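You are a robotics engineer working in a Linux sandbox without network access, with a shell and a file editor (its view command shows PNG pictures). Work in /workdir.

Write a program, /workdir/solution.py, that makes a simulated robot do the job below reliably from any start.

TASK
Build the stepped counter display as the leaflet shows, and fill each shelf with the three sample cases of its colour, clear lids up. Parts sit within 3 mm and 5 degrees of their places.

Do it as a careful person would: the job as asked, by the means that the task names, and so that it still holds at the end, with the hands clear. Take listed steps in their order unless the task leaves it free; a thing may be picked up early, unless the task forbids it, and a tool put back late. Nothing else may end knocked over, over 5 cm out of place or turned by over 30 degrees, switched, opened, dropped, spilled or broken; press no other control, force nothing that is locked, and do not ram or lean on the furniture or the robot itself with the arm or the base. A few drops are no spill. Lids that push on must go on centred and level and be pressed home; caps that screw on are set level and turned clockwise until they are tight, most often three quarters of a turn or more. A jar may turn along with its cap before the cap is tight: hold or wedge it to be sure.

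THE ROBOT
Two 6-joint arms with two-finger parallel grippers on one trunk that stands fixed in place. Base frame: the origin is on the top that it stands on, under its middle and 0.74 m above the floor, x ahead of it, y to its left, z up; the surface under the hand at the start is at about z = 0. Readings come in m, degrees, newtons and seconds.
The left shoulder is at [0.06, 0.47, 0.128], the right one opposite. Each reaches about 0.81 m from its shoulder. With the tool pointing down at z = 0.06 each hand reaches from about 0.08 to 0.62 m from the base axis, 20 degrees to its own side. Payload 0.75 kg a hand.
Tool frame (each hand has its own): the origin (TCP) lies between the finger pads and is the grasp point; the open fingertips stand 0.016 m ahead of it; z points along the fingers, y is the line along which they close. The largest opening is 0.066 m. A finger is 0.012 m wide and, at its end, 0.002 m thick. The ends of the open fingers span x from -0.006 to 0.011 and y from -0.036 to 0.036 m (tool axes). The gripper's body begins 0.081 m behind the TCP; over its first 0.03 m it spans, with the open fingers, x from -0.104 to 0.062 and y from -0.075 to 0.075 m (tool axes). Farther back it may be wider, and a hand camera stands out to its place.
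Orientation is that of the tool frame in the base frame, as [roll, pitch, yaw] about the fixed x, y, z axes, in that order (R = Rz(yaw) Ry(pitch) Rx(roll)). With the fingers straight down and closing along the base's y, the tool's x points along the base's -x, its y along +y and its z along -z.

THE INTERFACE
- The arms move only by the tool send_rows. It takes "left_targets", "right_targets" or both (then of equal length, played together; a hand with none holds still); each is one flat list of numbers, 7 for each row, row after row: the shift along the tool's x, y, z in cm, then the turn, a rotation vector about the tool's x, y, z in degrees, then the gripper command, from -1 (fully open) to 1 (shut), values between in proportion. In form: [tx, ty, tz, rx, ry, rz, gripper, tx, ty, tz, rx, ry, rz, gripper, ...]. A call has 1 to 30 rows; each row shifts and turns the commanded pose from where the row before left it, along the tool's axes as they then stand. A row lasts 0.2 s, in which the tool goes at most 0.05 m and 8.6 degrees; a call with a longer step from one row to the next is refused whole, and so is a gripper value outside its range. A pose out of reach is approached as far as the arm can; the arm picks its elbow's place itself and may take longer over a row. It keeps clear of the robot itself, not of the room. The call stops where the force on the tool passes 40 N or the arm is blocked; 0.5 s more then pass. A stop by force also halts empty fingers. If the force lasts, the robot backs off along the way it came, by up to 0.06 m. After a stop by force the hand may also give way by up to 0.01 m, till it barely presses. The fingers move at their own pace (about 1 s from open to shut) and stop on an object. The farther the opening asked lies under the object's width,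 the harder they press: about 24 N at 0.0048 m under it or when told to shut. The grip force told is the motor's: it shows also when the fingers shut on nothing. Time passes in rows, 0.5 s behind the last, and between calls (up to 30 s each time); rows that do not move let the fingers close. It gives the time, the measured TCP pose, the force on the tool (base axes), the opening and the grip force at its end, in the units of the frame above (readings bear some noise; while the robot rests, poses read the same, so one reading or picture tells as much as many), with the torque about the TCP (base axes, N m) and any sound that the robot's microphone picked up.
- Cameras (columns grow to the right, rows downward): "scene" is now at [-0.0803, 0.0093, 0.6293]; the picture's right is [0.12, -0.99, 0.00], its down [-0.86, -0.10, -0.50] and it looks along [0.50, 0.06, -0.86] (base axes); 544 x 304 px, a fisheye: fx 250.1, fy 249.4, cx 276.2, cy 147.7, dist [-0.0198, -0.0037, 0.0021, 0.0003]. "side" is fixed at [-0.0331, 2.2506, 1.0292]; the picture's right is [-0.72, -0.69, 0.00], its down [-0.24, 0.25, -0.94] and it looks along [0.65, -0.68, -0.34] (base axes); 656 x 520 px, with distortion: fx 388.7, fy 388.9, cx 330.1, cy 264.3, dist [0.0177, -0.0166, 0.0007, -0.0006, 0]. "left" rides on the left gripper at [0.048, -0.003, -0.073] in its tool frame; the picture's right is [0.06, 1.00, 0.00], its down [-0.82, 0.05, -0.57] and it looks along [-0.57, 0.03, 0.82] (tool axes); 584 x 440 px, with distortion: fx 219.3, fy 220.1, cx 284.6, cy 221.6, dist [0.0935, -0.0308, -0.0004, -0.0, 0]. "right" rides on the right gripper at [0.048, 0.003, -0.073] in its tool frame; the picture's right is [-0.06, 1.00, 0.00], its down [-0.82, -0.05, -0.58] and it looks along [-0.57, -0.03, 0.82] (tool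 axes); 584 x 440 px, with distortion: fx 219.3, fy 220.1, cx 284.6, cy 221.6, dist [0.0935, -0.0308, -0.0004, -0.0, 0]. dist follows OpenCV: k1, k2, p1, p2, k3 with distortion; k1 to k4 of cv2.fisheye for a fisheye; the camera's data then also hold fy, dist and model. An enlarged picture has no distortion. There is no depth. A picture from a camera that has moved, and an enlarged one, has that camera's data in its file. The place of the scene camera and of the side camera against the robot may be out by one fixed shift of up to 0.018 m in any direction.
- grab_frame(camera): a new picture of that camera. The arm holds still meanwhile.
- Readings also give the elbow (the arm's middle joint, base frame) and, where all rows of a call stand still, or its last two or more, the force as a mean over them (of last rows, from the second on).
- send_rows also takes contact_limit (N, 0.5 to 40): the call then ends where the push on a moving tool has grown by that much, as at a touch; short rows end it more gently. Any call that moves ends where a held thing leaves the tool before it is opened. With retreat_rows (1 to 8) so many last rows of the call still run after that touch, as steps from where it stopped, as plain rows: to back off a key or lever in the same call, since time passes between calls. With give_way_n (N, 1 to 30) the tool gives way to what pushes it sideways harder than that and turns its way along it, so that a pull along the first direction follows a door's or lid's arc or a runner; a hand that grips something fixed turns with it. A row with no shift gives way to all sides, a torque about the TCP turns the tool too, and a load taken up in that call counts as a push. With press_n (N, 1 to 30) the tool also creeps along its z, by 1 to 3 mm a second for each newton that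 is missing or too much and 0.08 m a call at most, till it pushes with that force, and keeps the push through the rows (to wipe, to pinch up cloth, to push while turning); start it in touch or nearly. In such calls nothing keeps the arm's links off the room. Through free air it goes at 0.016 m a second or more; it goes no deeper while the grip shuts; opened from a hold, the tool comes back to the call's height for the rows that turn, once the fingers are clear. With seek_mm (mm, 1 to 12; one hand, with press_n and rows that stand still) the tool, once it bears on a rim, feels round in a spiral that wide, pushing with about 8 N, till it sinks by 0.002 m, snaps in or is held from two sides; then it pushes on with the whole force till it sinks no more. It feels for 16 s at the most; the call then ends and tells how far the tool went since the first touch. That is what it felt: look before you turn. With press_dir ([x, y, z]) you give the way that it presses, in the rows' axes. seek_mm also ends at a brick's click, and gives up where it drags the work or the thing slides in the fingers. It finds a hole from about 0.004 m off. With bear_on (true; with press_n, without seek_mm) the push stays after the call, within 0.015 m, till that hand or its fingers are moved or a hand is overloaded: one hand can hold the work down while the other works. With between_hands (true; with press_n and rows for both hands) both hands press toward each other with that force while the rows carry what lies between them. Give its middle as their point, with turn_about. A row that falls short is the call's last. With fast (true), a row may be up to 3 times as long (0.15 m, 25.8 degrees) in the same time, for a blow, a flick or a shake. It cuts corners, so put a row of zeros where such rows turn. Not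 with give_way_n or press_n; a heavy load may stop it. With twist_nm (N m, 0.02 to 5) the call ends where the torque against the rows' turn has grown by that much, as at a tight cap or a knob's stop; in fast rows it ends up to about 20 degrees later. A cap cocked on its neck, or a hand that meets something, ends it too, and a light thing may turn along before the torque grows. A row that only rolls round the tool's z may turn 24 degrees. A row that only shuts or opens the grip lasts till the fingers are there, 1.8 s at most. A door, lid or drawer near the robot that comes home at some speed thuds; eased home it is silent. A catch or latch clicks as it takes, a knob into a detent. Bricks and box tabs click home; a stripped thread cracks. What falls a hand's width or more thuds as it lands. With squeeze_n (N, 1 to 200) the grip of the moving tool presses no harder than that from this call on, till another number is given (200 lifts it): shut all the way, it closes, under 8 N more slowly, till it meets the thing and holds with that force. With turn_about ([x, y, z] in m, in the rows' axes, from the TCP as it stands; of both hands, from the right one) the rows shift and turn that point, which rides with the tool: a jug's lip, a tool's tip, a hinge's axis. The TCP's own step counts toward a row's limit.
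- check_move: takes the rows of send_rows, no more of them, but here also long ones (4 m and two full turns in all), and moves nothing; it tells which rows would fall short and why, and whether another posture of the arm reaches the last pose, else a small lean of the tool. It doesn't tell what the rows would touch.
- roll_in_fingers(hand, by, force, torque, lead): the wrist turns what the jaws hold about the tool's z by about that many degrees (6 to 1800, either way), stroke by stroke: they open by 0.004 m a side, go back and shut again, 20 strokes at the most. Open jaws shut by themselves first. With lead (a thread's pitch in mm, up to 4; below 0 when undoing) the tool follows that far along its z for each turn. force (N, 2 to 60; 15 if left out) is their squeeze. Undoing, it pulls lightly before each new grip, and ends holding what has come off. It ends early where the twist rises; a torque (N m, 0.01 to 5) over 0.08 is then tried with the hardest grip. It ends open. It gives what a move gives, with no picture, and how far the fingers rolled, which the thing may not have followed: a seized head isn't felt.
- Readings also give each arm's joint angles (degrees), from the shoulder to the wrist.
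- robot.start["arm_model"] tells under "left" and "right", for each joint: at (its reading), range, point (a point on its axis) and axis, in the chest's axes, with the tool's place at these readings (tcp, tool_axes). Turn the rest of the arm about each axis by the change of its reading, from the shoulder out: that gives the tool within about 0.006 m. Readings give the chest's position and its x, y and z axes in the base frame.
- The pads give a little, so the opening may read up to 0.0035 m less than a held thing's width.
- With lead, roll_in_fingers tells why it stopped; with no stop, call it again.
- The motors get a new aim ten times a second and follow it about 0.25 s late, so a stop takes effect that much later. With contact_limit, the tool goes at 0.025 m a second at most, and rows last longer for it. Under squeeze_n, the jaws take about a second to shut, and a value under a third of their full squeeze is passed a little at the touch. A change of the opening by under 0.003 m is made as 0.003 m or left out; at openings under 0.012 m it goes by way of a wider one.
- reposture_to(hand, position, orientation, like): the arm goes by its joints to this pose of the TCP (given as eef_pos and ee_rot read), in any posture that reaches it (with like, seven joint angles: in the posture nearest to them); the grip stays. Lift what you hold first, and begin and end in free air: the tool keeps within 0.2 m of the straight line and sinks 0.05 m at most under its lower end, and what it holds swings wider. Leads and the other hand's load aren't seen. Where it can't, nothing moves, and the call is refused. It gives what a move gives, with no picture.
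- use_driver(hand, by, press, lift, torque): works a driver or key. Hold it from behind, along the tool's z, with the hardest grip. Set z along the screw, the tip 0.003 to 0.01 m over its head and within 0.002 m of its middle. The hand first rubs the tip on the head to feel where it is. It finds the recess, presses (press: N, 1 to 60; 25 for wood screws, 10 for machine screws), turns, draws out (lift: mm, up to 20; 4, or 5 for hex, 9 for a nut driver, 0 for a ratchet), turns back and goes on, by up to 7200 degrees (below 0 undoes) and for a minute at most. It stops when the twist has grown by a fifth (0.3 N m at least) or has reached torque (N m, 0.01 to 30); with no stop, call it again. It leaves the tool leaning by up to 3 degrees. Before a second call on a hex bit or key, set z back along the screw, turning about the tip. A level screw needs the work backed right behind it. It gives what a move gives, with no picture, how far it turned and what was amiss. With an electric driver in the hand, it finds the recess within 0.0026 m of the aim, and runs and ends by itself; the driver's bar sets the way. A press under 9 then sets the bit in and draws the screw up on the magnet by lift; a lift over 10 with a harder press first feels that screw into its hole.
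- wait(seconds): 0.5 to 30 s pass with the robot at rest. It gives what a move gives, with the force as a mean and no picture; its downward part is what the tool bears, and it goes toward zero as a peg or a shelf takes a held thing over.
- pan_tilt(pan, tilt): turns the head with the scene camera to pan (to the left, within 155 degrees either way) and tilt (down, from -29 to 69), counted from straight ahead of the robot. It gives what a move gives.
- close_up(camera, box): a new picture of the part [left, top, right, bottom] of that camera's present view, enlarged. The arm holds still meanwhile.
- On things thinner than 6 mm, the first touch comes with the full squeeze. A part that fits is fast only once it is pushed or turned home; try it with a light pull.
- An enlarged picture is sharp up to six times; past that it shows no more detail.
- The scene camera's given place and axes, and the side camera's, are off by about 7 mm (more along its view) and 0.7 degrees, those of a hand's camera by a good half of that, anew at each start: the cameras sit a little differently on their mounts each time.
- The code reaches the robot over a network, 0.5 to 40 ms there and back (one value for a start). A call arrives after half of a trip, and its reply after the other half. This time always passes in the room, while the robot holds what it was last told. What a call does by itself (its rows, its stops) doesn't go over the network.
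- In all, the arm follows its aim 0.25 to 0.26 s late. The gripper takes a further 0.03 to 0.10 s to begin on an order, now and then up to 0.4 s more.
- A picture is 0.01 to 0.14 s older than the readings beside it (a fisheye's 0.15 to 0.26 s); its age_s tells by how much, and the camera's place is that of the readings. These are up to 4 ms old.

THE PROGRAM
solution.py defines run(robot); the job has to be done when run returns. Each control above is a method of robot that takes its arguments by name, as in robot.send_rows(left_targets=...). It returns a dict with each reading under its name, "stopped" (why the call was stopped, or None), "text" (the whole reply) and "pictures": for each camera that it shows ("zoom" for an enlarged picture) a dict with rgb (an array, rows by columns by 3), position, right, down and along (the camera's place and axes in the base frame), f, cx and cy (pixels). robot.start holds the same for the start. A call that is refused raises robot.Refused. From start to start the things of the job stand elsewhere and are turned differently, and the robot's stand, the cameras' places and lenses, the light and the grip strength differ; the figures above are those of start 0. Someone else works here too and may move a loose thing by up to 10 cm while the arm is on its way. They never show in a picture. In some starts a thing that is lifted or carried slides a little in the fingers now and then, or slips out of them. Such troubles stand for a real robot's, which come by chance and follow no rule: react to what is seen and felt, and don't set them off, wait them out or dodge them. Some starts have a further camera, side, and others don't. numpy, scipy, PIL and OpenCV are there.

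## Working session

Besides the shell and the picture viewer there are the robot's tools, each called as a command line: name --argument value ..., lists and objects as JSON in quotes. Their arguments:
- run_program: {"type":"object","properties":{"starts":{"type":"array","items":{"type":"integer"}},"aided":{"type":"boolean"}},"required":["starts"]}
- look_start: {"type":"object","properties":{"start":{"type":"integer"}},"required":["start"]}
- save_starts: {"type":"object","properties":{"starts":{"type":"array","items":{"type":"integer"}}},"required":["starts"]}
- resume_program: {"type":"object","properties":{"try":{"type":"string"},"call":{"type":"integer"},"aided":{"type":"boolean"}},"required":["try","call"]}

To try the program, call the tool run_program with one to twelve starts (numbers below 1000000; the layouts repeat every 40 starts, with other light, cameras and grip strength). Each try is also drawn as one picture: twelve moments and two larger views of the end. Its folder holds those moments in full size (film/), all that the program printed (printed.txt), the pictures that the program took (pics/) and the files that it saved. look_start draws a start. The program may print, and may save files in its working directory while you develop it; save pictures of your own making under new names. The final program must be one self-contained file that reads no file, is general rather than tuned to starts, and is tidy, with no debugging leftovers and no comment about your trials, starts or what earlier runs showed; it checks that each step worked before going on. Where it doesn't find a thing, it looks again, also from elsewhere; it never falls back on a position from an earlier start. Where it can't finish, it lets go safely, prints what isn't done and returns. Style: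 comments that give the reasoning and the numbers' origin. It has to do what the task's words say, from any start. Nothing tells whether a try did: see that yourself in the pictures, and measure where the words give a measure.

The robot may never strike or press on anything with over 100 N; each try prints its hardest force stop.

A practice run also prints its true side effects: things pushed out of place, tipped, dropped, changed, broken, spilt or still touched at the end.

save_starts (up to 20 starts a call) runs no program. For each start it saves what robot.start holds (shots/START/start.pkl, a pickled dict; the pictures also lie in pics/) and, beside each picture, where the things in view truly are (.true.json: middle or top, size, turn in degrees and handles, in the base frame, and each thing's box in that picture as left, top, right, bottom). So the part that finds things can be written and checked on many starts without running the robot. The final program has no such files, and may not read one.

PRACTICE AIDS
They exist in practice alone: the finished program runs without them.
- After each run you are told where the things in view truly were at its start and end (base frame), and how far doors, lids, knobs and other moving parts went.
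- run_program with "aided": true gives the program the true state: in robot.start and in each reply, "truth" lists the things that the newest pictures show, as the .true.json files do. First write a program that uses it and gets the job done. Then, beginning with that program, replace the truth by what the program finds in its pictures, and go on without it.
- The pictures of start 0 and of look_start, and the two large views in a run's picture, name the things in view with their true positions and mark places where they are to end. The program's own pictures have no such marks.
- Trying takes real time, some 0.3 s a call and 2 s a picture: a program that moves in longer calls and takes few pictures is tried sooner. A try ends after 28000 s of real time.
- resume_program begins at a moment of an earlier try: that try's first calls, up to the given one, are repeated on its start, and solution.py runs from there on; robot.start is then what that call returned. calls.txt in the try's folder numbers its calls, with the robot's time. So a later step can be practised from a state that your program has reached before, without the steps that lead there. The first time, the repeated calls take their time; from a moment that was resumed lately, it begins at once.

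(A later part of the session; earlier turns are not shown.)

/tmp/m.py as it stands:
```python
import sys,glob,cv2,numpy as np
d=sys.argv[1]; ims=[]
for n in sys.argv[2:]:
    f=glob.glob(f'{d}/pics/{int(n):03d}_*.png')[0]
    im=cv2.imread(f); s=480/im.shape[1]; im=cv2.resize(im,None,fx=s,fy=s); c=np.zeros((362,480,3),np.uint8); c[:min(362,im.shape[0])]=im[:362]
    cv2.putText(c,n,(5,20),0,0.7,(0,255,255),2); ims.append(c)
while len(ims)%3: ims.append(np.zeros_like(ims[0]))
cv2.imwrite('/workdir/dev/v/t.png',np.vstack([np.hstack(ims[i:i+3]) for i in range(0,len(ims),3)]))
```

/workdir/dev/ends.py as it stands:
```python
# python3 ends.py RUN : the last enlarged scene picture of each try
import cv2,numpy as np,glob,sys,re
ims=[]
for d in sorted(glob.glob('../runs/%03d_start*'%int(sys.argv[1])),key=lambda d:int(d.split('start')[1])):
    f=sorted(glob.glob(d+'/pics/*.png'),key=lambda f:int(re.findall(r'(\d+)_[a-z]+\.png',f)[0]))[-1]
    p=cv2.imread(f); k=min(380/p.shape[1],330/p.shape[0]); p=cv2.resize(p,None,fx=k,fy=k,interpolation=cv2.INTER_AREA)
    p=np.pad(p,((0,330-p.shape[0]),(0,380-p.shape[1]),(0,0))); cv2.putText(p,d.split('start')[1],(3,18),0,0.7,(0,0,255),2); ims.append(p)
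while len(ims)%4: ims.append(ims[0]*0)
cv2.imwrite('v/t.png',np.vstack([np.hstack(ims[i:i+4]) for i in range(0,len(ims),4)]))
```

View /workdir/dev/v/ends80.png

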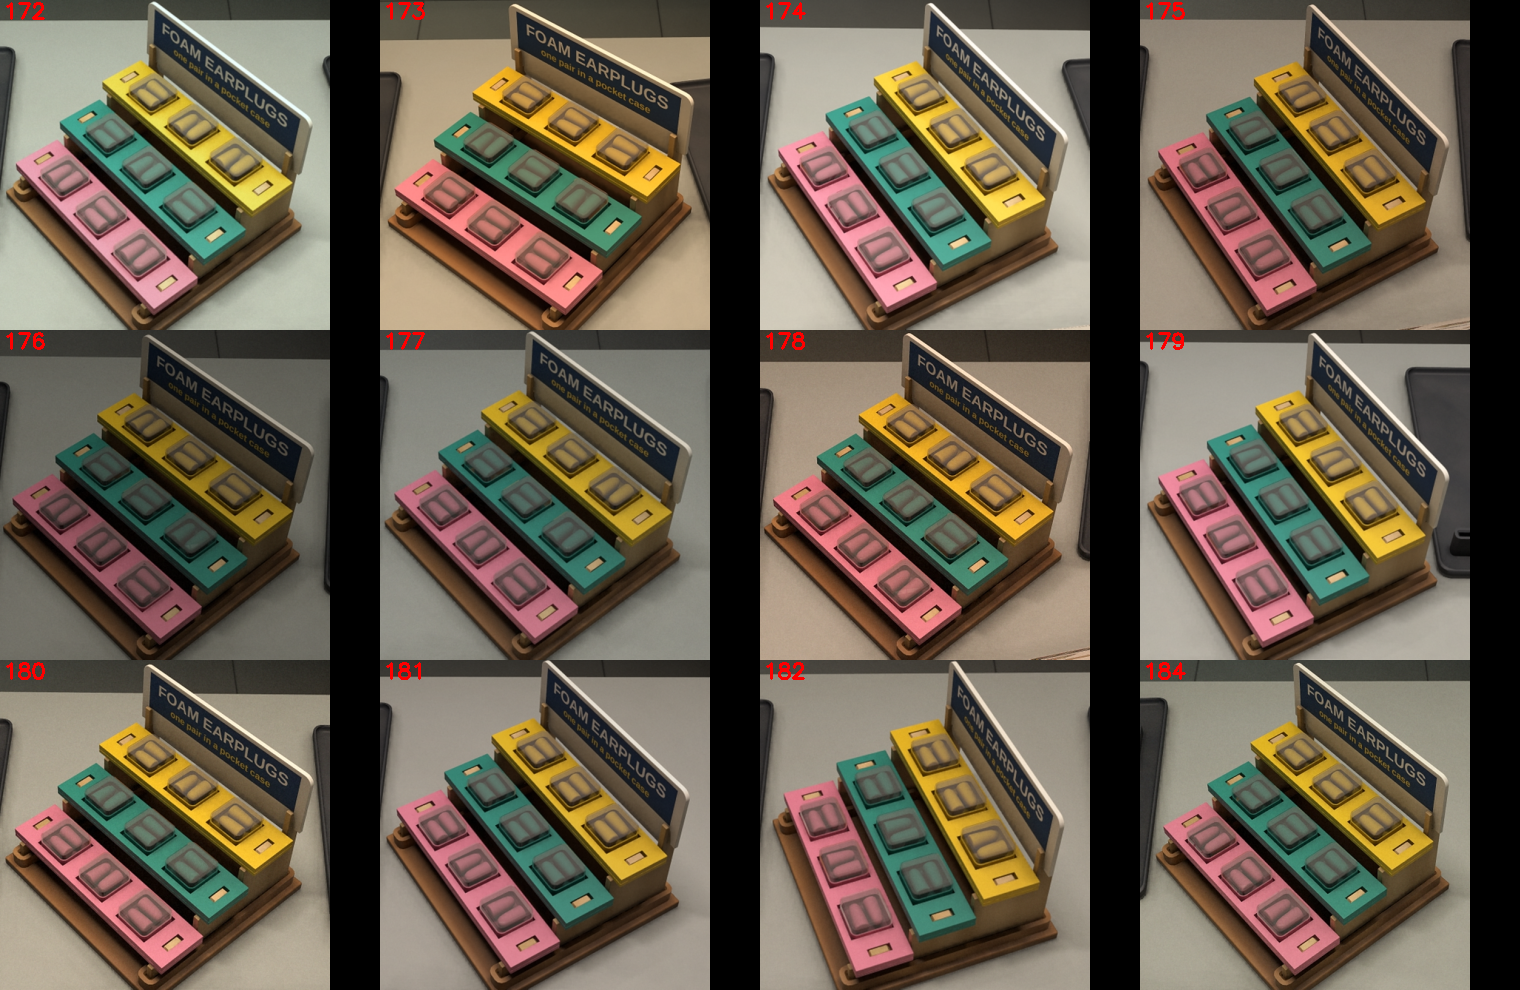

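```bash
cd /workdir; for s in 173 179; do ls runs/080_start$s/pics | grep png | awk -F_ '$1>=50 && $1<=125 {printf "%s ",$1}'; echo; done
```

```text
050 051 052 054 055 059 065 067 068 069 070 072 073 074 075 076 080 085 094 095 096 097 098 099 100 101 102 103 105 106 107 108 109 110 111 112 116 124 
050 051 052 053 055 056 057 061 067 069 070 071 073 074 075 076 077 078 093 108 113 117 
```

```bash
cd /workdir; python3 /tmp/m.py runs/080_start173 67 68 80 85 95 96; cp dev/v/t.png /tmp/a.png; python3 /tmp/m.py runs/080_start179 69 70 108 113 117 $(ls runs/080_start179/pics | grep png | awk -F_ '$1>=126 {print $1}' | sed -n 2p); python3 -c "
import cv2,numpy as np
cv2.imwrite('/workdir/dev/v/t.png',cv2.resize(np.vstack([cv2.imread('/tmp/a.png'),cv2.imread('/workdir/dev/v/t.png')]),None,fx=.8,fy=.8))"
```

```text
(no output)
```

View /workdir/dev/v/t.png

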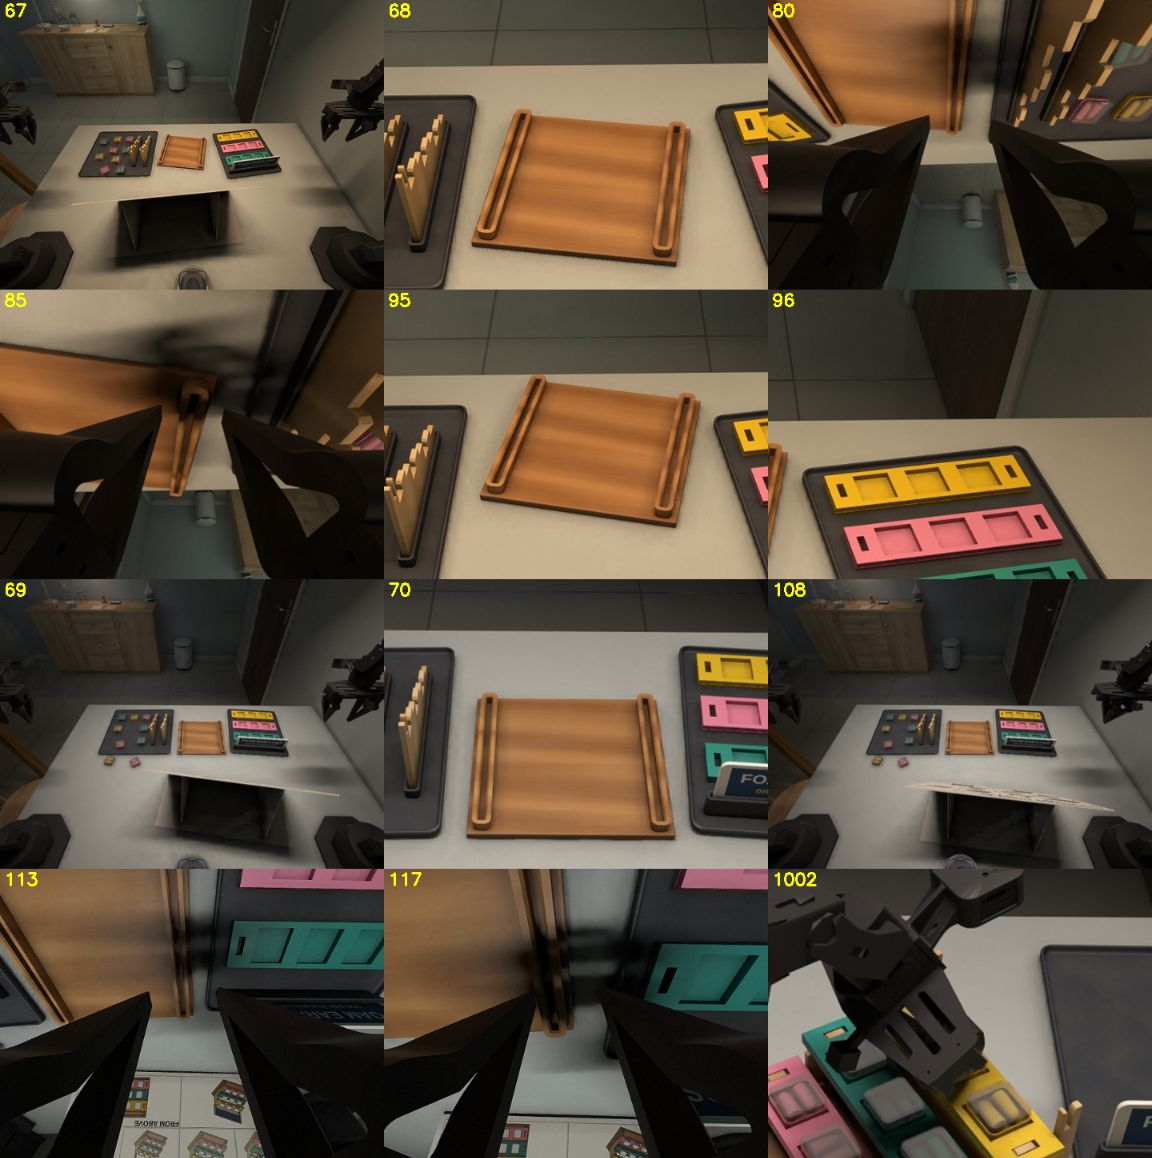

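```bash
cd /workdir; cmp solution.py /tmp/solution_080.py && cp solution.py solution_safe_080.txt; grep -n -i -E "open\(|pickle|truth|imwrite|debug|DBG|checkpoint|last_fit|trial|earlier run|sys\.|os\." solution.py; grep -n "print(" solution.py; grep -n "def shelf_way" -A18 solution.py; grep -n "def shift_shelf" -A7 solution.py; grep -n "def come_to" -A14 solution.py
```

```text
398:        """The edge maps blurred by so many of their pixels, inside a rim of zeros."""
912:    them: where the shoulder is as the scene camera has it, where the hand's camera is, and the joints' zeros.
2415:                print('Trying again:', new)
2428:                print('While letting go:', trouble)
2439:        print('Giving up:', trouble)
2441:    print('Not in place: ' + ', '.join(undone) if undone else 'The display is built and filled.')
1835:    def shelf_way(self, shelf):
1836-        """Poses of a shelf that lead sideways, by 72 mm at most, to more room for the fingers or nearer to the robot."""
1837-        def free(T, x, y):
1838-            return clearance([Body('ground', block_shape((-x, x), (-y, y), (1, 30)), T)], self.parts(shelf), MM) > 0
1839-
1840-        def merit(T):
1841-            # Each 6 mm of room beside it count as much as 50 mm less of a reach beyond 0.53 m.
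1842-            return sum(free(T, x, 80) for x in (30, 36, 42)) - max(norm(self.right.chain.shoulder - T[:3, 3]) - 0.53, 0) / 0.05
1843-
1844-        ways = []
1845-        for side in (-1, 1):
1846-            way = [shelf.T]
1847-            while len(way) < 7 and free(onward := way[-1] @ pose((side * 0.012, 0, 0)), 22, 97):
1848-                way = way + [onward]
1849-                ways.append(way)
1850-        way = max(ways, key=lambda way: merit(way[-1]), default=[shelf.T])
1851-        return merit(way[self.best_stroke(shelf, way)[2]]) > merit(shelf.T) + 0.3 and way
1852-
1853-    def best_push(self, easel, far):
2214:    def shift_shelf(self, shelf):
2215-        """Slides a shelf to where it is easier to take, if there is such a place and a hold; tells whether it did."""
2216-        way = self.shelf_way(shelf)
2217-        if way and len(self.tried) < 12:  # or else sliding seems to lead nowhere
2218-            self.slide(shelf, way)
2219-            return True
2220-
2221-    def look_out(self, point, distances, attempt):
1959:    def come_to(self, arm, thing, hold, opening):
1960-        """Brings the open fingers round a thing."""
1961-        def look(first):
1962-            small = thing.name == 'case' or thing.askew
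1963-            stood, hand = thing.T, arm.hand.T
1964-            self.look(arm, thing, first, carry(thing.T, 1.5 * thing.shape.corners) if small else None)
1965-            # After the first look the hand's place is known to 4 mm; if it seems to jump, the thing has. The
1966-            # fingers may have no room where it is now, so the grasp has to be planned anew.
1967-            if gap(stood, thing.T)[0] + gap(hand, arm.hand.T)[0] * (not first) > 12:
1968-                raise Trouble(f'the {thing.name} has been moved')
1969-
1970-        arm.asked = opening
1971-        # From low down the camera sees little of the plinth but one straight ridge, which leaves the pose open.
1972-        self.travel(arm, self.hover_over(arm, thing.T @ hold, 100 if thing is self.plinth else 30))
1973-        look(True)
```

run_program --starts '[30,31,32,33,34,35,36,37,38,39]'

```text
start 30: the program ran to its end; ended at 1313 s after 1152 calls; force stops 0; side effects: none; picture: runs/081_start30/film.png
truly, at the start (base frame, m): display plinth middle [0.541, 0.016, 0.011], turned 168.0 degrees; stepped cheek middle [0.53, 0.187, 0.055], turned 90.0 degrees; stepped cheek middle [0.53, 0.235, 0.055], turned 90.0 degrees; display shelf middle [0.551, -0.285, 0.009], turned 76.0 degrees; sample case middle [0.53, 0.345, 0.013], turned 83.0 degrees; sample case middle [0.605, 0.285, 0.013], turned 83.0 degrees; sample case middle [0.363, 0.309, 0.009], turned -8.0 degrees; display shelf middle [0.479, -0.267, 0.009], turned 76.0 degrees; sample case middle [0.605, 0.405, 0.013], turned 93.0 degrees; sample case middle [0.455, 0.285, 0.013], turned 93.0 degrees; sample case middle [0.453, 0.402, 0.013], turned 79.0 degrees; display shelf middle [0.623, -0.303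, 0.009], turned 76.0 degrees; sample case middle [0.426, 0.338, 0.013], turned 99.0 degrees; sample case middle [0.53, 0.405, 0.013], turned 88.0 degrees; sample case middle [0.605, 0.345, 0.013], turned 88.0 degrees; header sign middle [0.419, -0.252, 0.042], turned 76.0 degrees
truly, at the end (base frame, m): display plinth middle [0.434, 0.024, 0.011], turned 81.0 degrees; stepped cheek middle [0.42, -0.063, 0.06], turned -99.0 degrees; stepped cheek middle [0.449, 0.111, 0.06], turned -99.0 degrees; display shelf middle [0.376, 0.033, 0.038], turned 81.0 degrees; sample case middle [0.385, 0.086, 0.046], turned 170.0 degrees; sample case middle [0.375, 0.034, 0.046], turned -99.0 degrees; sample case middle [0.367, -0.02, 0.046], turned -9.0 degrees; display shelf middle [0.427, 0.025, 0.06], turned -99.0 degrees; sample case middle [0.419, -0.029, 0.068], turned 170.0 degrees; sample case middle [0.427, 0.025, 0.068], turned 171.0 degrees; sample case middle [0.436, 0.078, 0.068], turned 170.0 degrees; display shelf middle [0.478, 0.016, 0.082], turned 80.0 degrees; sample case middle [0.487, 0.069, 0.09], turned 81.0 degrees; sample case middle [0.47, -0.037, 0.09], turned 171.0 degrees; sample case middle [0.478, 0.016, 0.09], turned 170.0 degrees; header sign middle [0.507, -0.008, 0.09], turned 81.0 degrees
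Trying again: the case is not where it was
Trying again: the header is not where it was
Trying again: no hand can bring the blue header to its place
Trying again: no hand can bring the blue header to its place
Trying again: no hand can bring the blue header to its place
Trying again: no hand can bring the blue header to its place
Trying again: no hand can bring the blue header to its place
Trying again: no hand can bring the blue header to its place
Trying again: no hand can bring the blue header to its place
Trying again: no hand can bring the blue header to its place
Trying again: no hand can bring the blue header to its place
Giving up: no hand can bring the blue header to its place
Not in place: blue header

start 31: the program ran to its end; ended at 1197 s after 1041 calls; force stops 0; side effects: none; picture: runs/081_start31/film.png
truly, at the start (base frame, m): display plinth middle [0.529, -0.06, 0.011], turned -6.0 degrees; stepped cheek middle [0.53, 0.137, 0.055], turned 90.0 degrees; stepped cheek middle [0.53, 0.185, 0.055], turned 90.0 degrees; display shelf middle [0.547, -0.34, 0.009], turned 100.0 degrees; sample case middle [0.361, 0.223, 0.009], turned -27.0 degrees; sample case middle [0.605, 0.235, 0.013], turned 83.0 degrees; sample case middle [0.455, 0.355, 0.013], turned 83.0 degrees; display shelf middle [0.474, -0.353, 0.009], turned 100.0 degrees; sample case middle [0.589, 0.356, 0.013], turned 56.0 degrees; sample case middle [0.542, 0.231, 0.013], turned 77.0 degrees; sample case middle [0.553, 0.283, 0.013], turned 94.0 degrees; display shelf middle [0.62, -0.327, 0.009], turned 100.0 degrees; sample case middle [0.484, 0.299, 0.013], turned -162.0 degrees; sample case middle [0.365, 0.288, 0.009], turned -153.0 degrees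; sample case middle [0.363, 0.351, 0.009], turned 80.0 degrees; header sign middle [0.413, -0.364, 0.042], turned 100.0 degrees
truly, at the end (base frame, m): display plinth middle [0.451, -0.041, 0.011], turned -139.0 degrees; stepped cheek middle [0.384, -0.098, 0.06], turned -139.0 degrees; stepped cheek middle [0.519, 0.016, 0.06], turned -139.0 degrees; display shelf middle [0.413, 0.004, 0.038], turned 41.0 degrees; sample case middle [0.372, -0.032, 0.046], turned -49.0 degrees; sample case middle [0.413, 0.004, 0.046], turned 40.0 degrees; sample case middle [0.454, 0.039, 0.046], turned 130.0 degrees; display shelf middle [0.446, -0.035, 0.06], turned 41.0 degrees; sample case middle [0.488, 0.0, 0.068], turned 40.0 degrees; sample case middle [0.447, -0.035, 0.068], turned 131.0 degrees; sample case middle [0.405, -0.071, 0.068], turned 130.0 degrees; display shelf middle [0.481, -0.075, 0.082], turned 41.0 degrees; sample case middle [0.44, -0.11, 0.09], turned -140.0 degrees; sample case middle [0.522, -0.04, 0.09], turned 131.0 degrees; sample case middle [0.48, -0.075, 0.09], turned -50.0 degrees; header sign middle [0.503, -0.099, 0.119], turned 40.0 degrees
Trying again: the plinth is not where it was
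Trying again: the case is not where it was
The display is built and filled.

start 32: the program ran to its end; ended at 1125 s after 1031 calls; force stops 0; side effects: none; picture: runs/081_start32/film.png
truly, at the start (base frame, m): display plinth middle [0.622, -0.022, 0.011], turned 94.0 degrees; stepped cheek middle [0.53, 0.137, 0.055], turned 90.0 degrees; stepped cheek middle [0.53, 0.185, 0.055], turned 90.0 degrees; display shelf middle [0.547, -0.331, 0.009], turned 110.0 degrees; sample case middle [0.362, 0.302, 0.009], turned -54.0 degrees; sample case middle [0.605, 0.235, 0.013], turned 83.0 degrees; sample case middle [0.468, 0.376, 0.013], turned 106.0 degrees; display shelf middle [0.477, -0.356, 0.009], turned 110.0 degrees; sample case middle [0.605, 0.355, 0.013], turned 93.0 degrees; sample case middle [0.455, 0.235, 0.013], turned 93.0 degrees; sample case middle [0.537, 0.27, 0.013], turned 116.0 degrees; display shelf middle [0.617, -0.306, 0.009], turned 110.0 degrees; sample case middle [0.455, 0.295, 0.013], turned 98.0 degrees; sample case middle [0.53, 0.355, 0.013], turned 88.0 degrees; sample case middle [0.605, 0.295, 0.013], turned 88.0 degrees; header sign middle [0.419, -0.377, 0.042], turned 110.0 degrees
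truly, at the end (base frame, m): display plinth middle [0.43, -0.045, 0.011], turned -149.0 degrees; stepped cheek middle [0.355, -0.09, 0.06], turned -149.0 degrees; stepped cheek middle [0.506, 0.001, 0.06], turned -149.0 degrees; display shelf middle [0.399, 0.006, 0.038], turned 31.0 degrees; sample case middle [0.353, -0.023, 0.046], turned 31.0 degrees; sample case middle [0.4, 0.006, 0.046], turned 32.0 degrees; sample case middle [0.446, 0.034, 0.046], turned 121.0 degrees; display shelf middle [0.426, -0.038, 0.06], turned 31.0 degrees; sample case middle [0.473, -0.01, 0.068], turned 121.0 degrees; sample case middle [0.427, -0.039, 0.068], turned -149.0 degrees; sample case middle [0.38, -0.067, 0.068], turned 122.0 degrees; display shelf middle [0.454, -0.083, 0.082], turned -149.0 degrees; sample case middle [0.408, -0.111, 0.09], turned 121.0 degrees; sample case middle [0.5, -0.054, 0.09], turned 121.0 degrees; sample case middle [0.454, -0.083, 0.09], turned 121.0 degrees; header sign middle [0.47, -0.11, 0.119], turned 31.0 degrees
Trying again: the plinth is not where it was
The display is built and filled.

start 33: the program ran to its end; ended at 1199 s after 1044 calls; force stops 0; side effects: none; picture: runs/081_start33/film.png
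truly, at the start (base frame, m): display plinth middle [0.5, -0.041, 0.011], turned 93.0 degrees; stepped cheek middle [0.538, 0.125, 0.055], turned 91.0 degrees; stepped cheek middle [0.538, 0.173, 0.055], turned 91.0 degrees; display shelf middle [0.53, -0.314, 0.009], turned 100.0 degrees; sample case middle [0.536, 0.283, 0.013], turned 84.0 degrees; sample case middle [0.612, 0.224, 0.013], turned 84.0 degrees; sample case middle [0.461, 0.342, 0.013], turned 84.0 degrees; display shelf middle [0.457, -0.326, 0.009], turned 100.0 degrees; sample case middle [0.611, 0.344, 0.013], turned 94.0 degrees; sample case middle [0.361, 0.278, 0.009], turned -48.0 degrees; sample case middle [0.537, 0.223, 0.013], turned 99.0 degrees; display shelf middle [0.603, -0.301, 0.009], turned 100.0 degrees; sample case middle [0.45, 0.248, 0.013], turned -29.0 degrees; sample case middle [0.536, 0.343, 0.013], turned 89.0 degrees; sample case middle [0.611, 0.284, 0.013], turned 89.0 degrees; header sign middle [0.396, -0.336, 0.042], turned 100.0 degrees
truly, at the end (base frame, m): display plinth middle [0.413, -0.041, 0.011], turned -159.0 degrees; stepped cheek middle [0.331, -0.072, 0.06], turned -159.0 degrees; stepped cheek middle [0.495, -0.009, 0.06], turned -159.0 degrees; display shelf middle [0.392, 0.015, 0.038], turned 21.0 degrees; sample case middle [0.342, -0.005, 0.046], turned 111.0 degrees; sample case middle [0.393, 0.014, 0.046], turned 21.0 degrees; sample case middle [0.444, 0.034, 0.046], turned 111.0 degrees; display shelf middle [0.411, -0.034, 0.06], turned -159.0 degrees; sample case middle [0.361, -0.054, 0.068], turned 111.0 degrees; sample case middle [0.411, -0.033, 0.068], turned 21.0 degrees; sample case middle [0.462, -0.015, 0.068], turned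 111.0 degrees; display shelf middle [0.43, -0.082, 0.082], turned -159.0 degrees; sample case middle [0.481, -0.063, 0.09], turned 21.0 degrees; sample case middle [0.379, -0.102, 0.09], turned 111.0 degrees; sample case middle [0.43, -0.082, 0.09], turned 111.0 degrees; header sign middle [0.441, -0.112, 0.119], turned 21.0 degrees
Trying again: the shelf is not where it was
The display is built and filled.

start 34: the program ran to its end; ended at 1145 s after 1023 calls; force stops 0; side effects: none; picture: runs/081_start34/film.png
truly, at the start (base frame, m): display plinth middle [0.554, -0.044, 0.011], turned 178.0 degrees; stepped cheek middle [0.531, 0.136, 0.055], turned 87.0 degrees; stepped cheek middle [0.534, 0.184, 0.055], turned 87.0 degrees; display shelf middle [0.533, -0.307, 0.009], turned 99.0 degrees; sample case middle [0.539, 0.294, 0.013], turned 80.0 degrees; sample case middle [0.366, 0.275, 0.009], turned -17.0 degrees; sample case middle [0.365, 0.346, 0.009], turned 133.0 degrees; display shelf middle [0.46, -0.319, 0.009], turned 99.0 degrees; sample case middle [0.617, 0.35, 0.013], turned 90.0 degrees; sample case middle [0.461, 0.237, 0.013], turned 90.0 degrees; sample case middle [0.536, 0.234, 0.013], turned 95.0 degrees; display shelf middle [0.606, -0.295, 0.009], turned 99.0 degrees; sample case middle [0.455, 0.352, 0.013], turned -108.0 degrees; sample case middle [0.535, 0.368, 0.013], turned 73.0 degrees; sample case middle [0.593, 0.252, 0.013], turned -84.0 degrees; header sign middle [0.399, -0.328, 0.042], turned 99.0 degrees
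truly, at the end (base frame, m): display plinth middle [0.442, -0.038, 0.011], turned 40.0 degrees; stepped cheek middle [0.51, 0.019, 0.06], turned -140.0 degrees; stepped cheek middle [0.376, -0.095, 0.06], turned -140.0 degrees; display shelf middle [0.404, 0.007, 0.038], turned 40.0 degrees; sample case middle [0.405, 0.007, 0.046], turned 130.0 degrees; sample case middle [0.363, -0.029, 0.046], turned -50.0 degrees; sample case middle [0.446, 0.042, 0.046], turned -140.0 degrees; display shelf middle [0.438, -0.032, 0.06], turned 40.0 degrees; sample case middle [0.48, 0.002, 0.068], turned 131.0 degrees; sample case middle [0.397, -0.067, 0.068], turned 130.0 degrees; sample case middle [0.439, -0.033, 0.068], turned 130.0 degrees; display shelf middle [0.471, -0.071, 0.082], turned 40.0 degrees; sample case middle [0.512, -0.036, 0.09], turned -50.0 degrees; sample case middle [0.43, -0.106, 0.09], turned 130.0 degrees; sample case middle [0.47, -0.071, 0.09], turned -49.0 degrees; header sign middle [0.492, -0.097, 0.119], turned 40.0 degrees
Trying again: the plinth is not where it was
The display is built and filled.

start 35: the program ran to its end; ended at 1091 s after 965 calls; force stops 0; side effects: none; picture: runs/081_start35/film.png
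truly, at the start (base frame, m): display plinth middle [0.532, -0.05, 0.011], turned -88.0 degrees; stepped cheek middle [0.545, 0.148, 0.055], turned 91.0 degrees; stepped cheek middle [0.544, 0.196, 0.055], turned 91.0 degrees; display shelf middle [0.567, -0.345, 0.009], turned 92.0 degrees; sample case middle [0.541, 0.306, 0.013], turned 84.0 degrees; sample case middle [0.618, 0.248, 0.013], turned 84.0 degrees; sample case middle [0.484, 0.366, 0.013], turned -156.0 degrees; display shelf middle [0.493, -0.348, 0.009], turned 92.0 degrees; sample case middle [0.615, 0.368, 0.013], turned 94.0 degrees; sample case middle [0.438, 0.296, 0.013], turned -90.0 degrees; sample case middle [0.543, 0.246, 0.013], turned 99.0 degrees; display shelf middle [0.641, -0.342, 0.009], turned 92.0 degrees; sample case middle [0.365, 0.349, 0.009], turned 120.0 degrees; sample case middle [0.54, 0.366, 0.013], turned 89.0 degrees; sample case middle [0.616, 0.308, 0.013], turned 89.0 degrees; header sign middle [0.431, -0.351, 0.042], turned 92.0 degrees
truly, at the end (base frame, m): display plinth middle [0.471, -0.028, 0.011], turned 41.0 degrees; stepped cheek middle [0.405, -0.086, 0.06], turned -139.0 degrees; stepped cheek middle [0.538, 0.029, 0.06], turned -139.0 degrees; display shelf middle [0.433, 0.017, 0.038], turned 41.0 degrees; sample case middle [0.391, -0.018, 0.046], turned 131.0 degrees; sample case middle [0.433, 0.017, 0.046], turned 41.0 degrees; sample case middle [0.474, 0.052, 0.046], turned -48.0 degrees; display shelf middle [0.466, -0.022, 0.06], turned -140.0 degrees; sample case middle [0.508, 0.012, 0.068], turned 130.0 degrees; sample case middle [0.425, -0.057, 0.068], turned -50.0 degrees; sample case middle [0.466, -0.022, 0.068], turned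 130.0 degrees; display shelf middle [0.501, -0.062, 0.082], turned -139.0 degrees; sample case middle [0.459, -0.097, 0.09], turned -139.0 degrees; sample case middle [0.542, -0.027, 0.09], turned 130.0 degrees; sample case middle [0.501, -0.062, 0.09], turned 131.0 degrees; header sign middle [0.521, -0.087, 0.119], turned 41.0 degrees
The display is built and filled.

start 36: the program ran to its end; ended at 1011 s after 932 calls; force stops 0; side effects: none; picture: runs/081_start36/film.png
truly, at the start (base frame, m): display plinth middle [0.52, -0.025, 0.011], turned 111.0 degrees; stepped cheek middle [0.53, 0.187, 0.055], turned 90.0 degrees; stepped cheek middle [0.53, 0.235, 0.055], turned 90.0 degrees; display shelf middle [0.542, -0.322, 0.009], turned 82.0 degrees; sample case middle [0.361, 0.394, 0.009], turned 180.0 degrees; sample case middle [0.605, 0.285, 0.013], turned 83.0 degrees; sample case middle [0.443, 0.42, 0.013], turned 47.0 degrees; display shelf middle [0.468, -0.313, 0.009], turned 82.0 degrees; sample case middle [0.605, 0.405, 0.013], turned 93.0 degrees; sample case middle [0.455, 0.285, 0.013], turned 93.0 degrees; sample case middle [0.519, 0.321, 0.013], turned 140.0 degrees; display shelf middle [0.615, -0.332, 0.009], turned 82.0 degrees; sample case middle [0.443, 0.354, 0.013], turned 31.0 degrees; sample case middle [0.53, 0.405, 0.013], turned 88.0 degrees; sample case middle [0.605, 0.345, 0.013], turned 88.0 degrees; header sign middle [0.407, -0.304, 0.042], turned 82.0 degrees
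truly, at the end (base frame, m): display plinth middle [0.453, -0.002, 0.011], turned -129.0 degrees; stepped cheek middle [0.509, 0.066, 0.06], turned -129.0 degrees; stepped cheek middle [0.398, -0.071, 0.06], turned -129.0 degrees; display shelf middle [0.407, 0.036, 0.038], turned -129.0 degrees; sample case middle [0.441, 0.078, 0.046], turned 141.0 degrees; sample case middle [0.406, 0.035, 0.046], turned 51.0 degrees; sample case middle [0.372, -0.006, 0.046], turned 141.0 degrees; display shelf middle [0.448, 0.002, 0.06], turned 51.0 degrees; sample case middle [0.414, -0.041, 0.068], turned 141.0 degrees; sample case middle [0.448, 0.003, 0.068], turned 141.0 degrees; sample case middle [0.482, 0.044, 0.068], turned -129.0 degrees; display shelf middle [0.488, -0.031, 0.082], turned 51.0 degrees; sample case middle [0.522, 0.011, 0.09], turned 141.0 degrees; sample case middle [0.454, -0.073, 0.09], turned 141.0 degrees; sample case middle [0.488, -0.031, 0.09], turned 140.0 degrees; header sign middle [0.513, -0.052, 0.119], turned -129.0 degrees
The display is built and filled.

start 37: the program ran to its end; ended at 1357 s after 1134 calls; force stops 0; side effects: none; picture: runs/081_start37/film.png
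truly, at the start (base frame, m): display plinth middle [0.459, 0.007, 0.011], turned 74.0 degrees; stepped cheek middle [0.497, 0.193, 0.055], turned 93.0 degrees; stepped cheek middle [0.494, 0.241, 0.055], turned 93.0 degrees; display shelf middle [0.485, -0.276, 0.009], turned 91.0 degrees; sample case middle [0.488, 0.35, 0.013], turned 86.0 degrees; sample case middle [0.501, 0.285, 0.013], turned 80.0 degrees; sample case middle [0.409, 0.406, 0.013], turned 86.0 degrees; display shelf middle [0.411, -0.276, 0.009], turned 91.0 degrees; sample case middle [0.559, 0.415, 0.013], turned 96.0 degrees; sample case middle [0.47, 0.412, 0.013], turned -20.0 degrees; sample case middle [0.313, 0.398, 0.009], turned 4.0 degrees; display shelf middle [0.559, -0.275, 0.009], turned 91.0 degrees; sample case middle [0.399, 0.347, 0.013], turned 47.0 degrees; sample case middle [0.558, 0.284, 0.013], turned -86.0 degrees; sample case middle [0.562, 0.355, 0.013], turned 91.0 degrees; header sign middle [0.349, -0.277, 0.042], turned 91.0 degrees
truly, at the end (base frame, m): display plinth middle [0.443, 0.009, 0.011], turned -131.0 degrees; stepped cheek middle [0.386, -0.058, 0.06], turned -131.0 degrees; stepped cheek middle [0.501, 0.075, 0.06], turned -131.0 degrees; display shelf middle [0.399, 0.047, 0.038], turned -131.0 degrees; sample case middle [0.434, 0.088, 0.046], turned 139.0 degrees; sample case middle [0.399, 0.047, 0.046], turned 49.0 degrees; sample case middle [0.364, 0.005, 0.046], turned 139.0 degrees; display shelf middle [0.438, 0.013, 0.06], turned 49.0 degrees; sample case middle [0.438, 0.013, 0.068], turned 139.0 degrees; sample case middle [0.403, -0.028, 0.068], turned 49.0 degrees; sample case middle [0.473, 0.053, 0.068], turned -41.0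 degrees; display shelf middle [0.477, -0.021, 0.082], turned -131.0 degrees; sample case middle [0.443, -0.062, 0.09], turned 139.0 degrees; sample case middle [0.478, -0.022, 0.09], turned -41.0 degrees; sample case middle [0.512, 0.02, 0.09], turned 139.0 degrees; header sign middle [0.503, -0.041, 0.119], turned 49.0 degrees
Trying again: the right arm stopped: stopped in row 5 (right hand): the held thing left the tool; the commanded pose is now the measured one
Trying again: the right arm stopped: stopped in row 9 (right hand): the held thing left the tool; the commanded pose is now the measured one
Trying again: the right arm stopped: stopped in row 13 (right hand): the held thing left the tool; the commanded pose is now the measured one
Trying again: the teal shelf had to be laid down anew
The display is built and filled.

start 38: the program ran to its end; ended at 1085 s after 952 calls; force stops 0; side effects: none; picture: runs/081_start38/film.png
truly, at the start (base frame, m): display plinth middle [0.516, -0.038, 0.011], turned 177.0 degrees; stepped cheek middle [0.53, 0.137, 0.055], turned 89.0 degrees; stepped cheek middle [0.53, 0.185, 0.055], turned 89.0 degrees; display shelf middle [0.557, -0.305, 0.009], turned 95.0 degrees; sample case middle [0.551, 0.292, 0.013], turned 75.0 degrees; sample case middle [0.606, 0.234, 0.013], turned 82.0 degrees; sample case middle [0.417, 0.357, 0.013], turned 149.0 degrees; display shelf middle [0.483, -0.312, 0.009], turned 95.0 degrees; sample case middle [0.618, 0.366, 0.013], turned -180.0 degrees; sample case middle [0.456, 0.236, 0.013], turned 92.0 degrees; sample case middle [0.531, 0.235, 0.013], turned 97.0 degrees; display shelf middle [0.631, -0.298, 0.009], turned 95.0 degrees; sample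 case middle [0.493, 0.33, 0.013], turned -37.0 degrees; sample case middle [0.556, 0.358, 0.013], turned -101.0 degrees; sample case middle [0.607, 0.294, 0.013], turned 87.0 degrees; header sign middle [0.422, -0.317, 0.042], turned 95.0 degrees
truly, at the end (base frame, m): display plinth middle [0.418, -0.038, 0.011], turned 30.0 degrees; stepped cheek middle [0.494, 0.006, 0.06], turned -150.0 degrees; stepped cheek middle [0.342, -0.083, 0.06], turned -150.0 degrees; display shelf middle [0.388, 0.014, 0.038], turned -150.0 degrees; sample case middle [0.434, 0.041, 0.046], turned 30.0 degrees; sample case middle [0.342, -0.013, 0.046], turned 30.0 degrees; sample case middle [0.389, 0.013, 0.046], turned 120.0 degrees; display shelf middle [0.414, -0.032, 0.06], turned -150.0 degrees; sample case middle [0.368, -0.06, 0.068], turned -150.0 degrees; sample case middle [0.461, -0.005, 0.068], turned -150.0 degrees; sample case middle [0.414, -0.033, 0.068], turned 120.0 degrees; display shelf middle [0.44, -0.077, 0.082], turned 30.0 degrees; sample case middle [0.487, -0.05, 0.09], turned 30.0 degrees; sample case middle [0.393, -0.105, 0.09], turned -60.0 degrees; sample case middle [0.441, -0.077, 0.09], turned 120.0 degrees; header sign middle [0.456, -0.105, 0.119], turned 30.0 degrees
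The display is built and filled.

start 39: the program ran to its end; ended at 1045 s after 934 calls; force stops 0; side effects: none; picture: runs/081_start39/film.png
truly, at the start (base frame, m): display plinth middle [0.531, -0.046, 0.011], turned 104.0 degrees; stepped cheek middle [0.53, 0.137, 0.055], turned 90.0 degrees; stepped cheek middle [0.53, 0.185, 0.055], turned 90.0 degrees; display shelf middle [0.534, -0.318, 0.009], turned 90.0 degrees; sample case middle [0.53, 0.295, 0.013], turned 83.0 degrees; sample case middle [0.605, 0.235, 0.013], turned 83.0 degrees; sample case middle [0.437, 0.359, 0.013], turned 8.0 degrees; display shelf middle [0.46, -0.317, 0.009], turned 90.0 degrees; sample case middle [0.605, 0.355, 0.013], turned 93.0 degrees; sample case middle [0.496, 0.238, 0.013], turned 153.0 degrees; sample case middle [0.361, 0.313, 0.009], turned -112.0 degrees; display shelf middle [0.608, -0.318, 0.009], turned 90.0 degrees; sample case middle [0.433, 0.296, 0.013], turned -61.0 degrees; sample case middle [0.53, 0.355, 0.013], turned 88.0 degrees; sample case middle [0.619, 0.29, 0.013], turned -178.0 degrees; header sign middle [0.398, -0.317, 0.042], turned 90.0 degrees
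truly, at the end (base frame, m): display plinth middle [0.431, -0.04, 0.011], turned -150.0 degrees; stepped cheek middle [0.355, -0.084, 0.06], turned -150.0 degrees; stepped cheek middle [0.508, 0.004, 0.06], turned -150.0 degrees; display shelf middle [0.402, 0.012, 0.038], turned -150.0 degrees; sample case middle [0.356, -0.015, 0.046], turned 120.0 degrees; sample case middle [0.403, 0.011, 0.046], turned 30.0 degrees; sample case middle [0.449, 0.038, 0.046], turned 30.0 degrees; display shelf middle [0.428, -0.034, 0.06], turned 30.0 degrees; sample case middle [0.474, -0.006, 0.068], turned 120.0 degrees; sample case middle [0.381, -0.061, 0.068], turned -150.0 degrees; sample case middle [0.427, -0.034, 0.068], turned -150.0 degrees; display shelf middle [0.453, -0.079, 0.082], turned -150.0 degrees; sample case middle [0.501, -0.052, 0.09], turned 30.0 degrees; sample case middle [0.407, -0.106, 0.09], turned 120.0 degrees; sample case middle [0.454, -0.079, 0.09], turned -150.0 degrees; header sign middle [0.469, -0.107, 0.119], turned -150.0 degrees
The display is built and filled.
```

View /workdir/runs/081_start30/film.png

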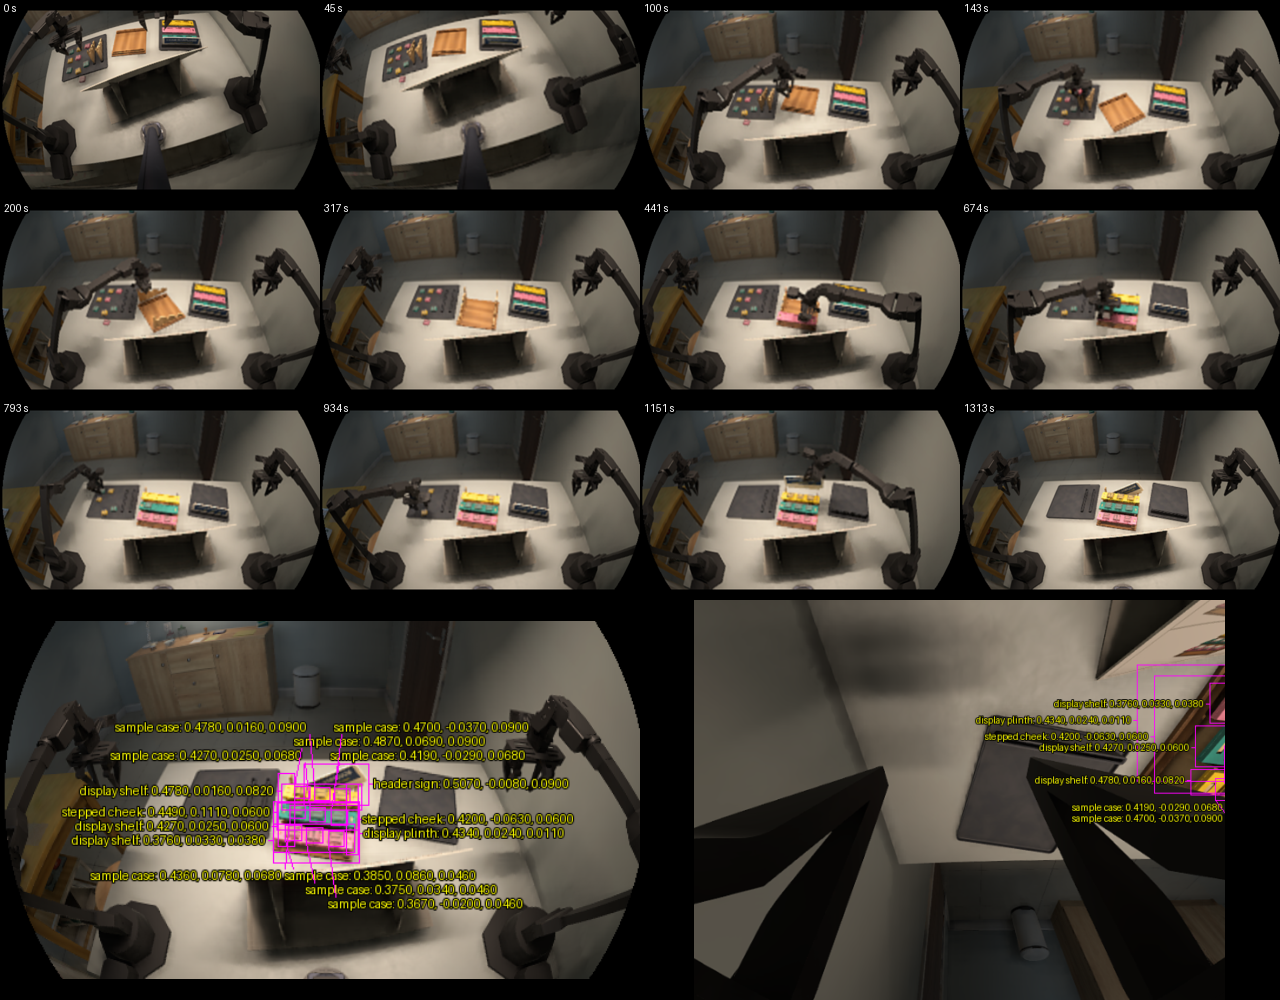

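```bash
cd /workdir/dev; python3 ends.py 81; cp v/t.png v/ends81.png; awk 'NR>850 && NR<1010{printf "%s ", substr($4,1,1) substr($4,6,1)} NR>850 && NR<1010 && NR%20==0{print " <",NR,$2}' ../runs/081_start30/calls.txt; ls ../runs/081_start30/pics | grep png | awk -F_ '$1>=900 {print $1}' | sort -n | head -70 | tr '\n' ' '
```

```text
c_ c_ sr sr sr sr sr sr sr sr  < 860 1017.1
sr sr sr w c_ c_ c_ sr sr sr w c_ c_ c_ sr sr w c_ sr sr  < 880 1046.7
sr sr sr w c_ sr sr sr sr sr sr sr sr w c_ c_ c_ sr sr sr  < 900 1068.7
sr sr w c_ c_ c_ sr sr sr sr sr sr sr sr sr sr sr sr sr sr  < 920 1083.8
sr sr sr sr sr sr w c_ c_ c_ sr sr sr w c_ c_ c_ sr sr sr  < 940 1099.7
sr sr sr sr sr sr sr sr sr sr sr sr sr sr sr sr sr w c_ c_  < 960 1113.2
c_ sr sr sr sr sr w c_ c_ c_ sr sr sr sr sr sr sr sr sr sr  < 980 1130.5
sr sr sr sr sr sr sr sr sr sr sr sr w c_ c_ c_ sr sr sr sr  < 1000 1149.5
sr w c_ c_ c_ sr sr sr sr 904 905 906 919 920 921 926 927 928 933 940 950 951 952 959 960 961 983 984 985 991 992 993 1015 1016 1017 1024 1025 1026 1050 1051 1052 1060 1061 1062 1085 1086 1087 1092 1093 1094 1101 1102 1103 1104 1105 1106 1107 1110 1111 1112 1116 1117 1118 1121 1122 1123 1125 1126 1131 1132 1133 1134 1135 1136 1141 1142 1143 1144 1145 
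```

```bash
cd /workdir; python3 /tmp/m.py runs/081_start30 933 940 950 951 959 960 983 984 991 992 1015 1016 1024 1025 1050 1051 1060 1061 1085 1086 1092 1093 1101 1102; python3 -c "
import cv2
a=cv2.imread('/workdir/dev/v/t.png'); import numpy as np
h=a.shape[0]//2; cv2.imwrite('/workdir/dev/v/t.png',cv2.resize(np.hstack([a[:h],a[h:]]),None,fx=.62,fy=.62))"
```

```text
(no output)
```

View /workdir/dev/v/t.png

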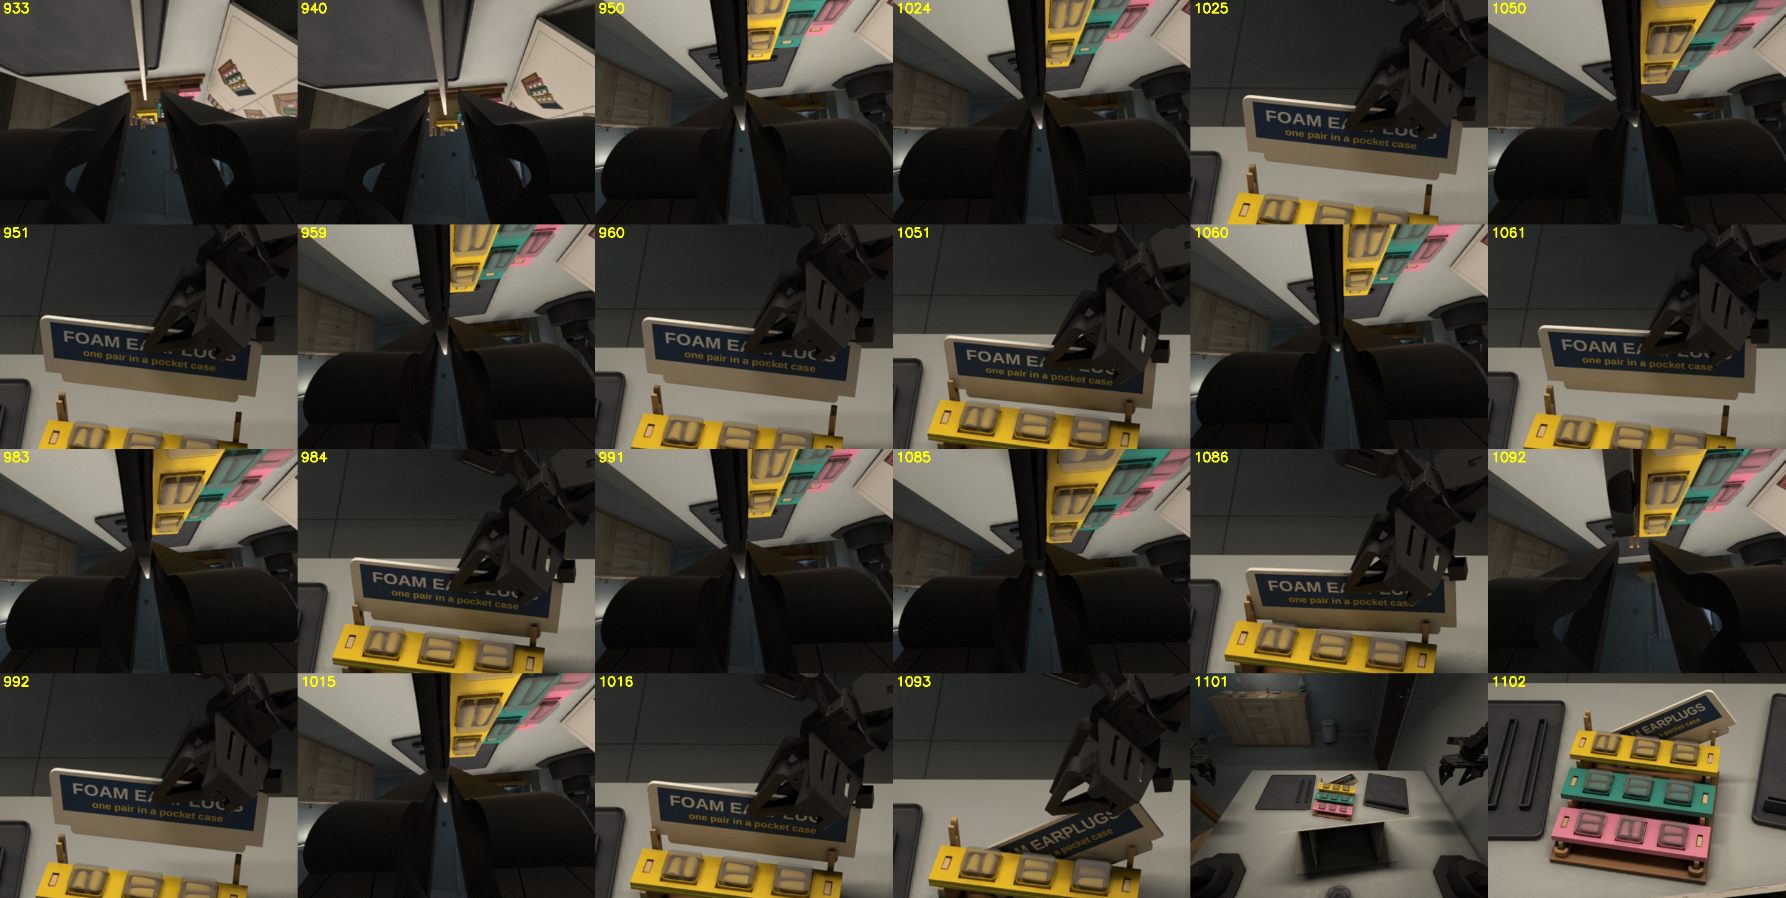

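```bash
cd /workdir; python3 /tmp/m.py runs/081_start30 960 984 1016 1051 1061 1086; cp dev/whole.py solution.py
```

```text
(no output)
```

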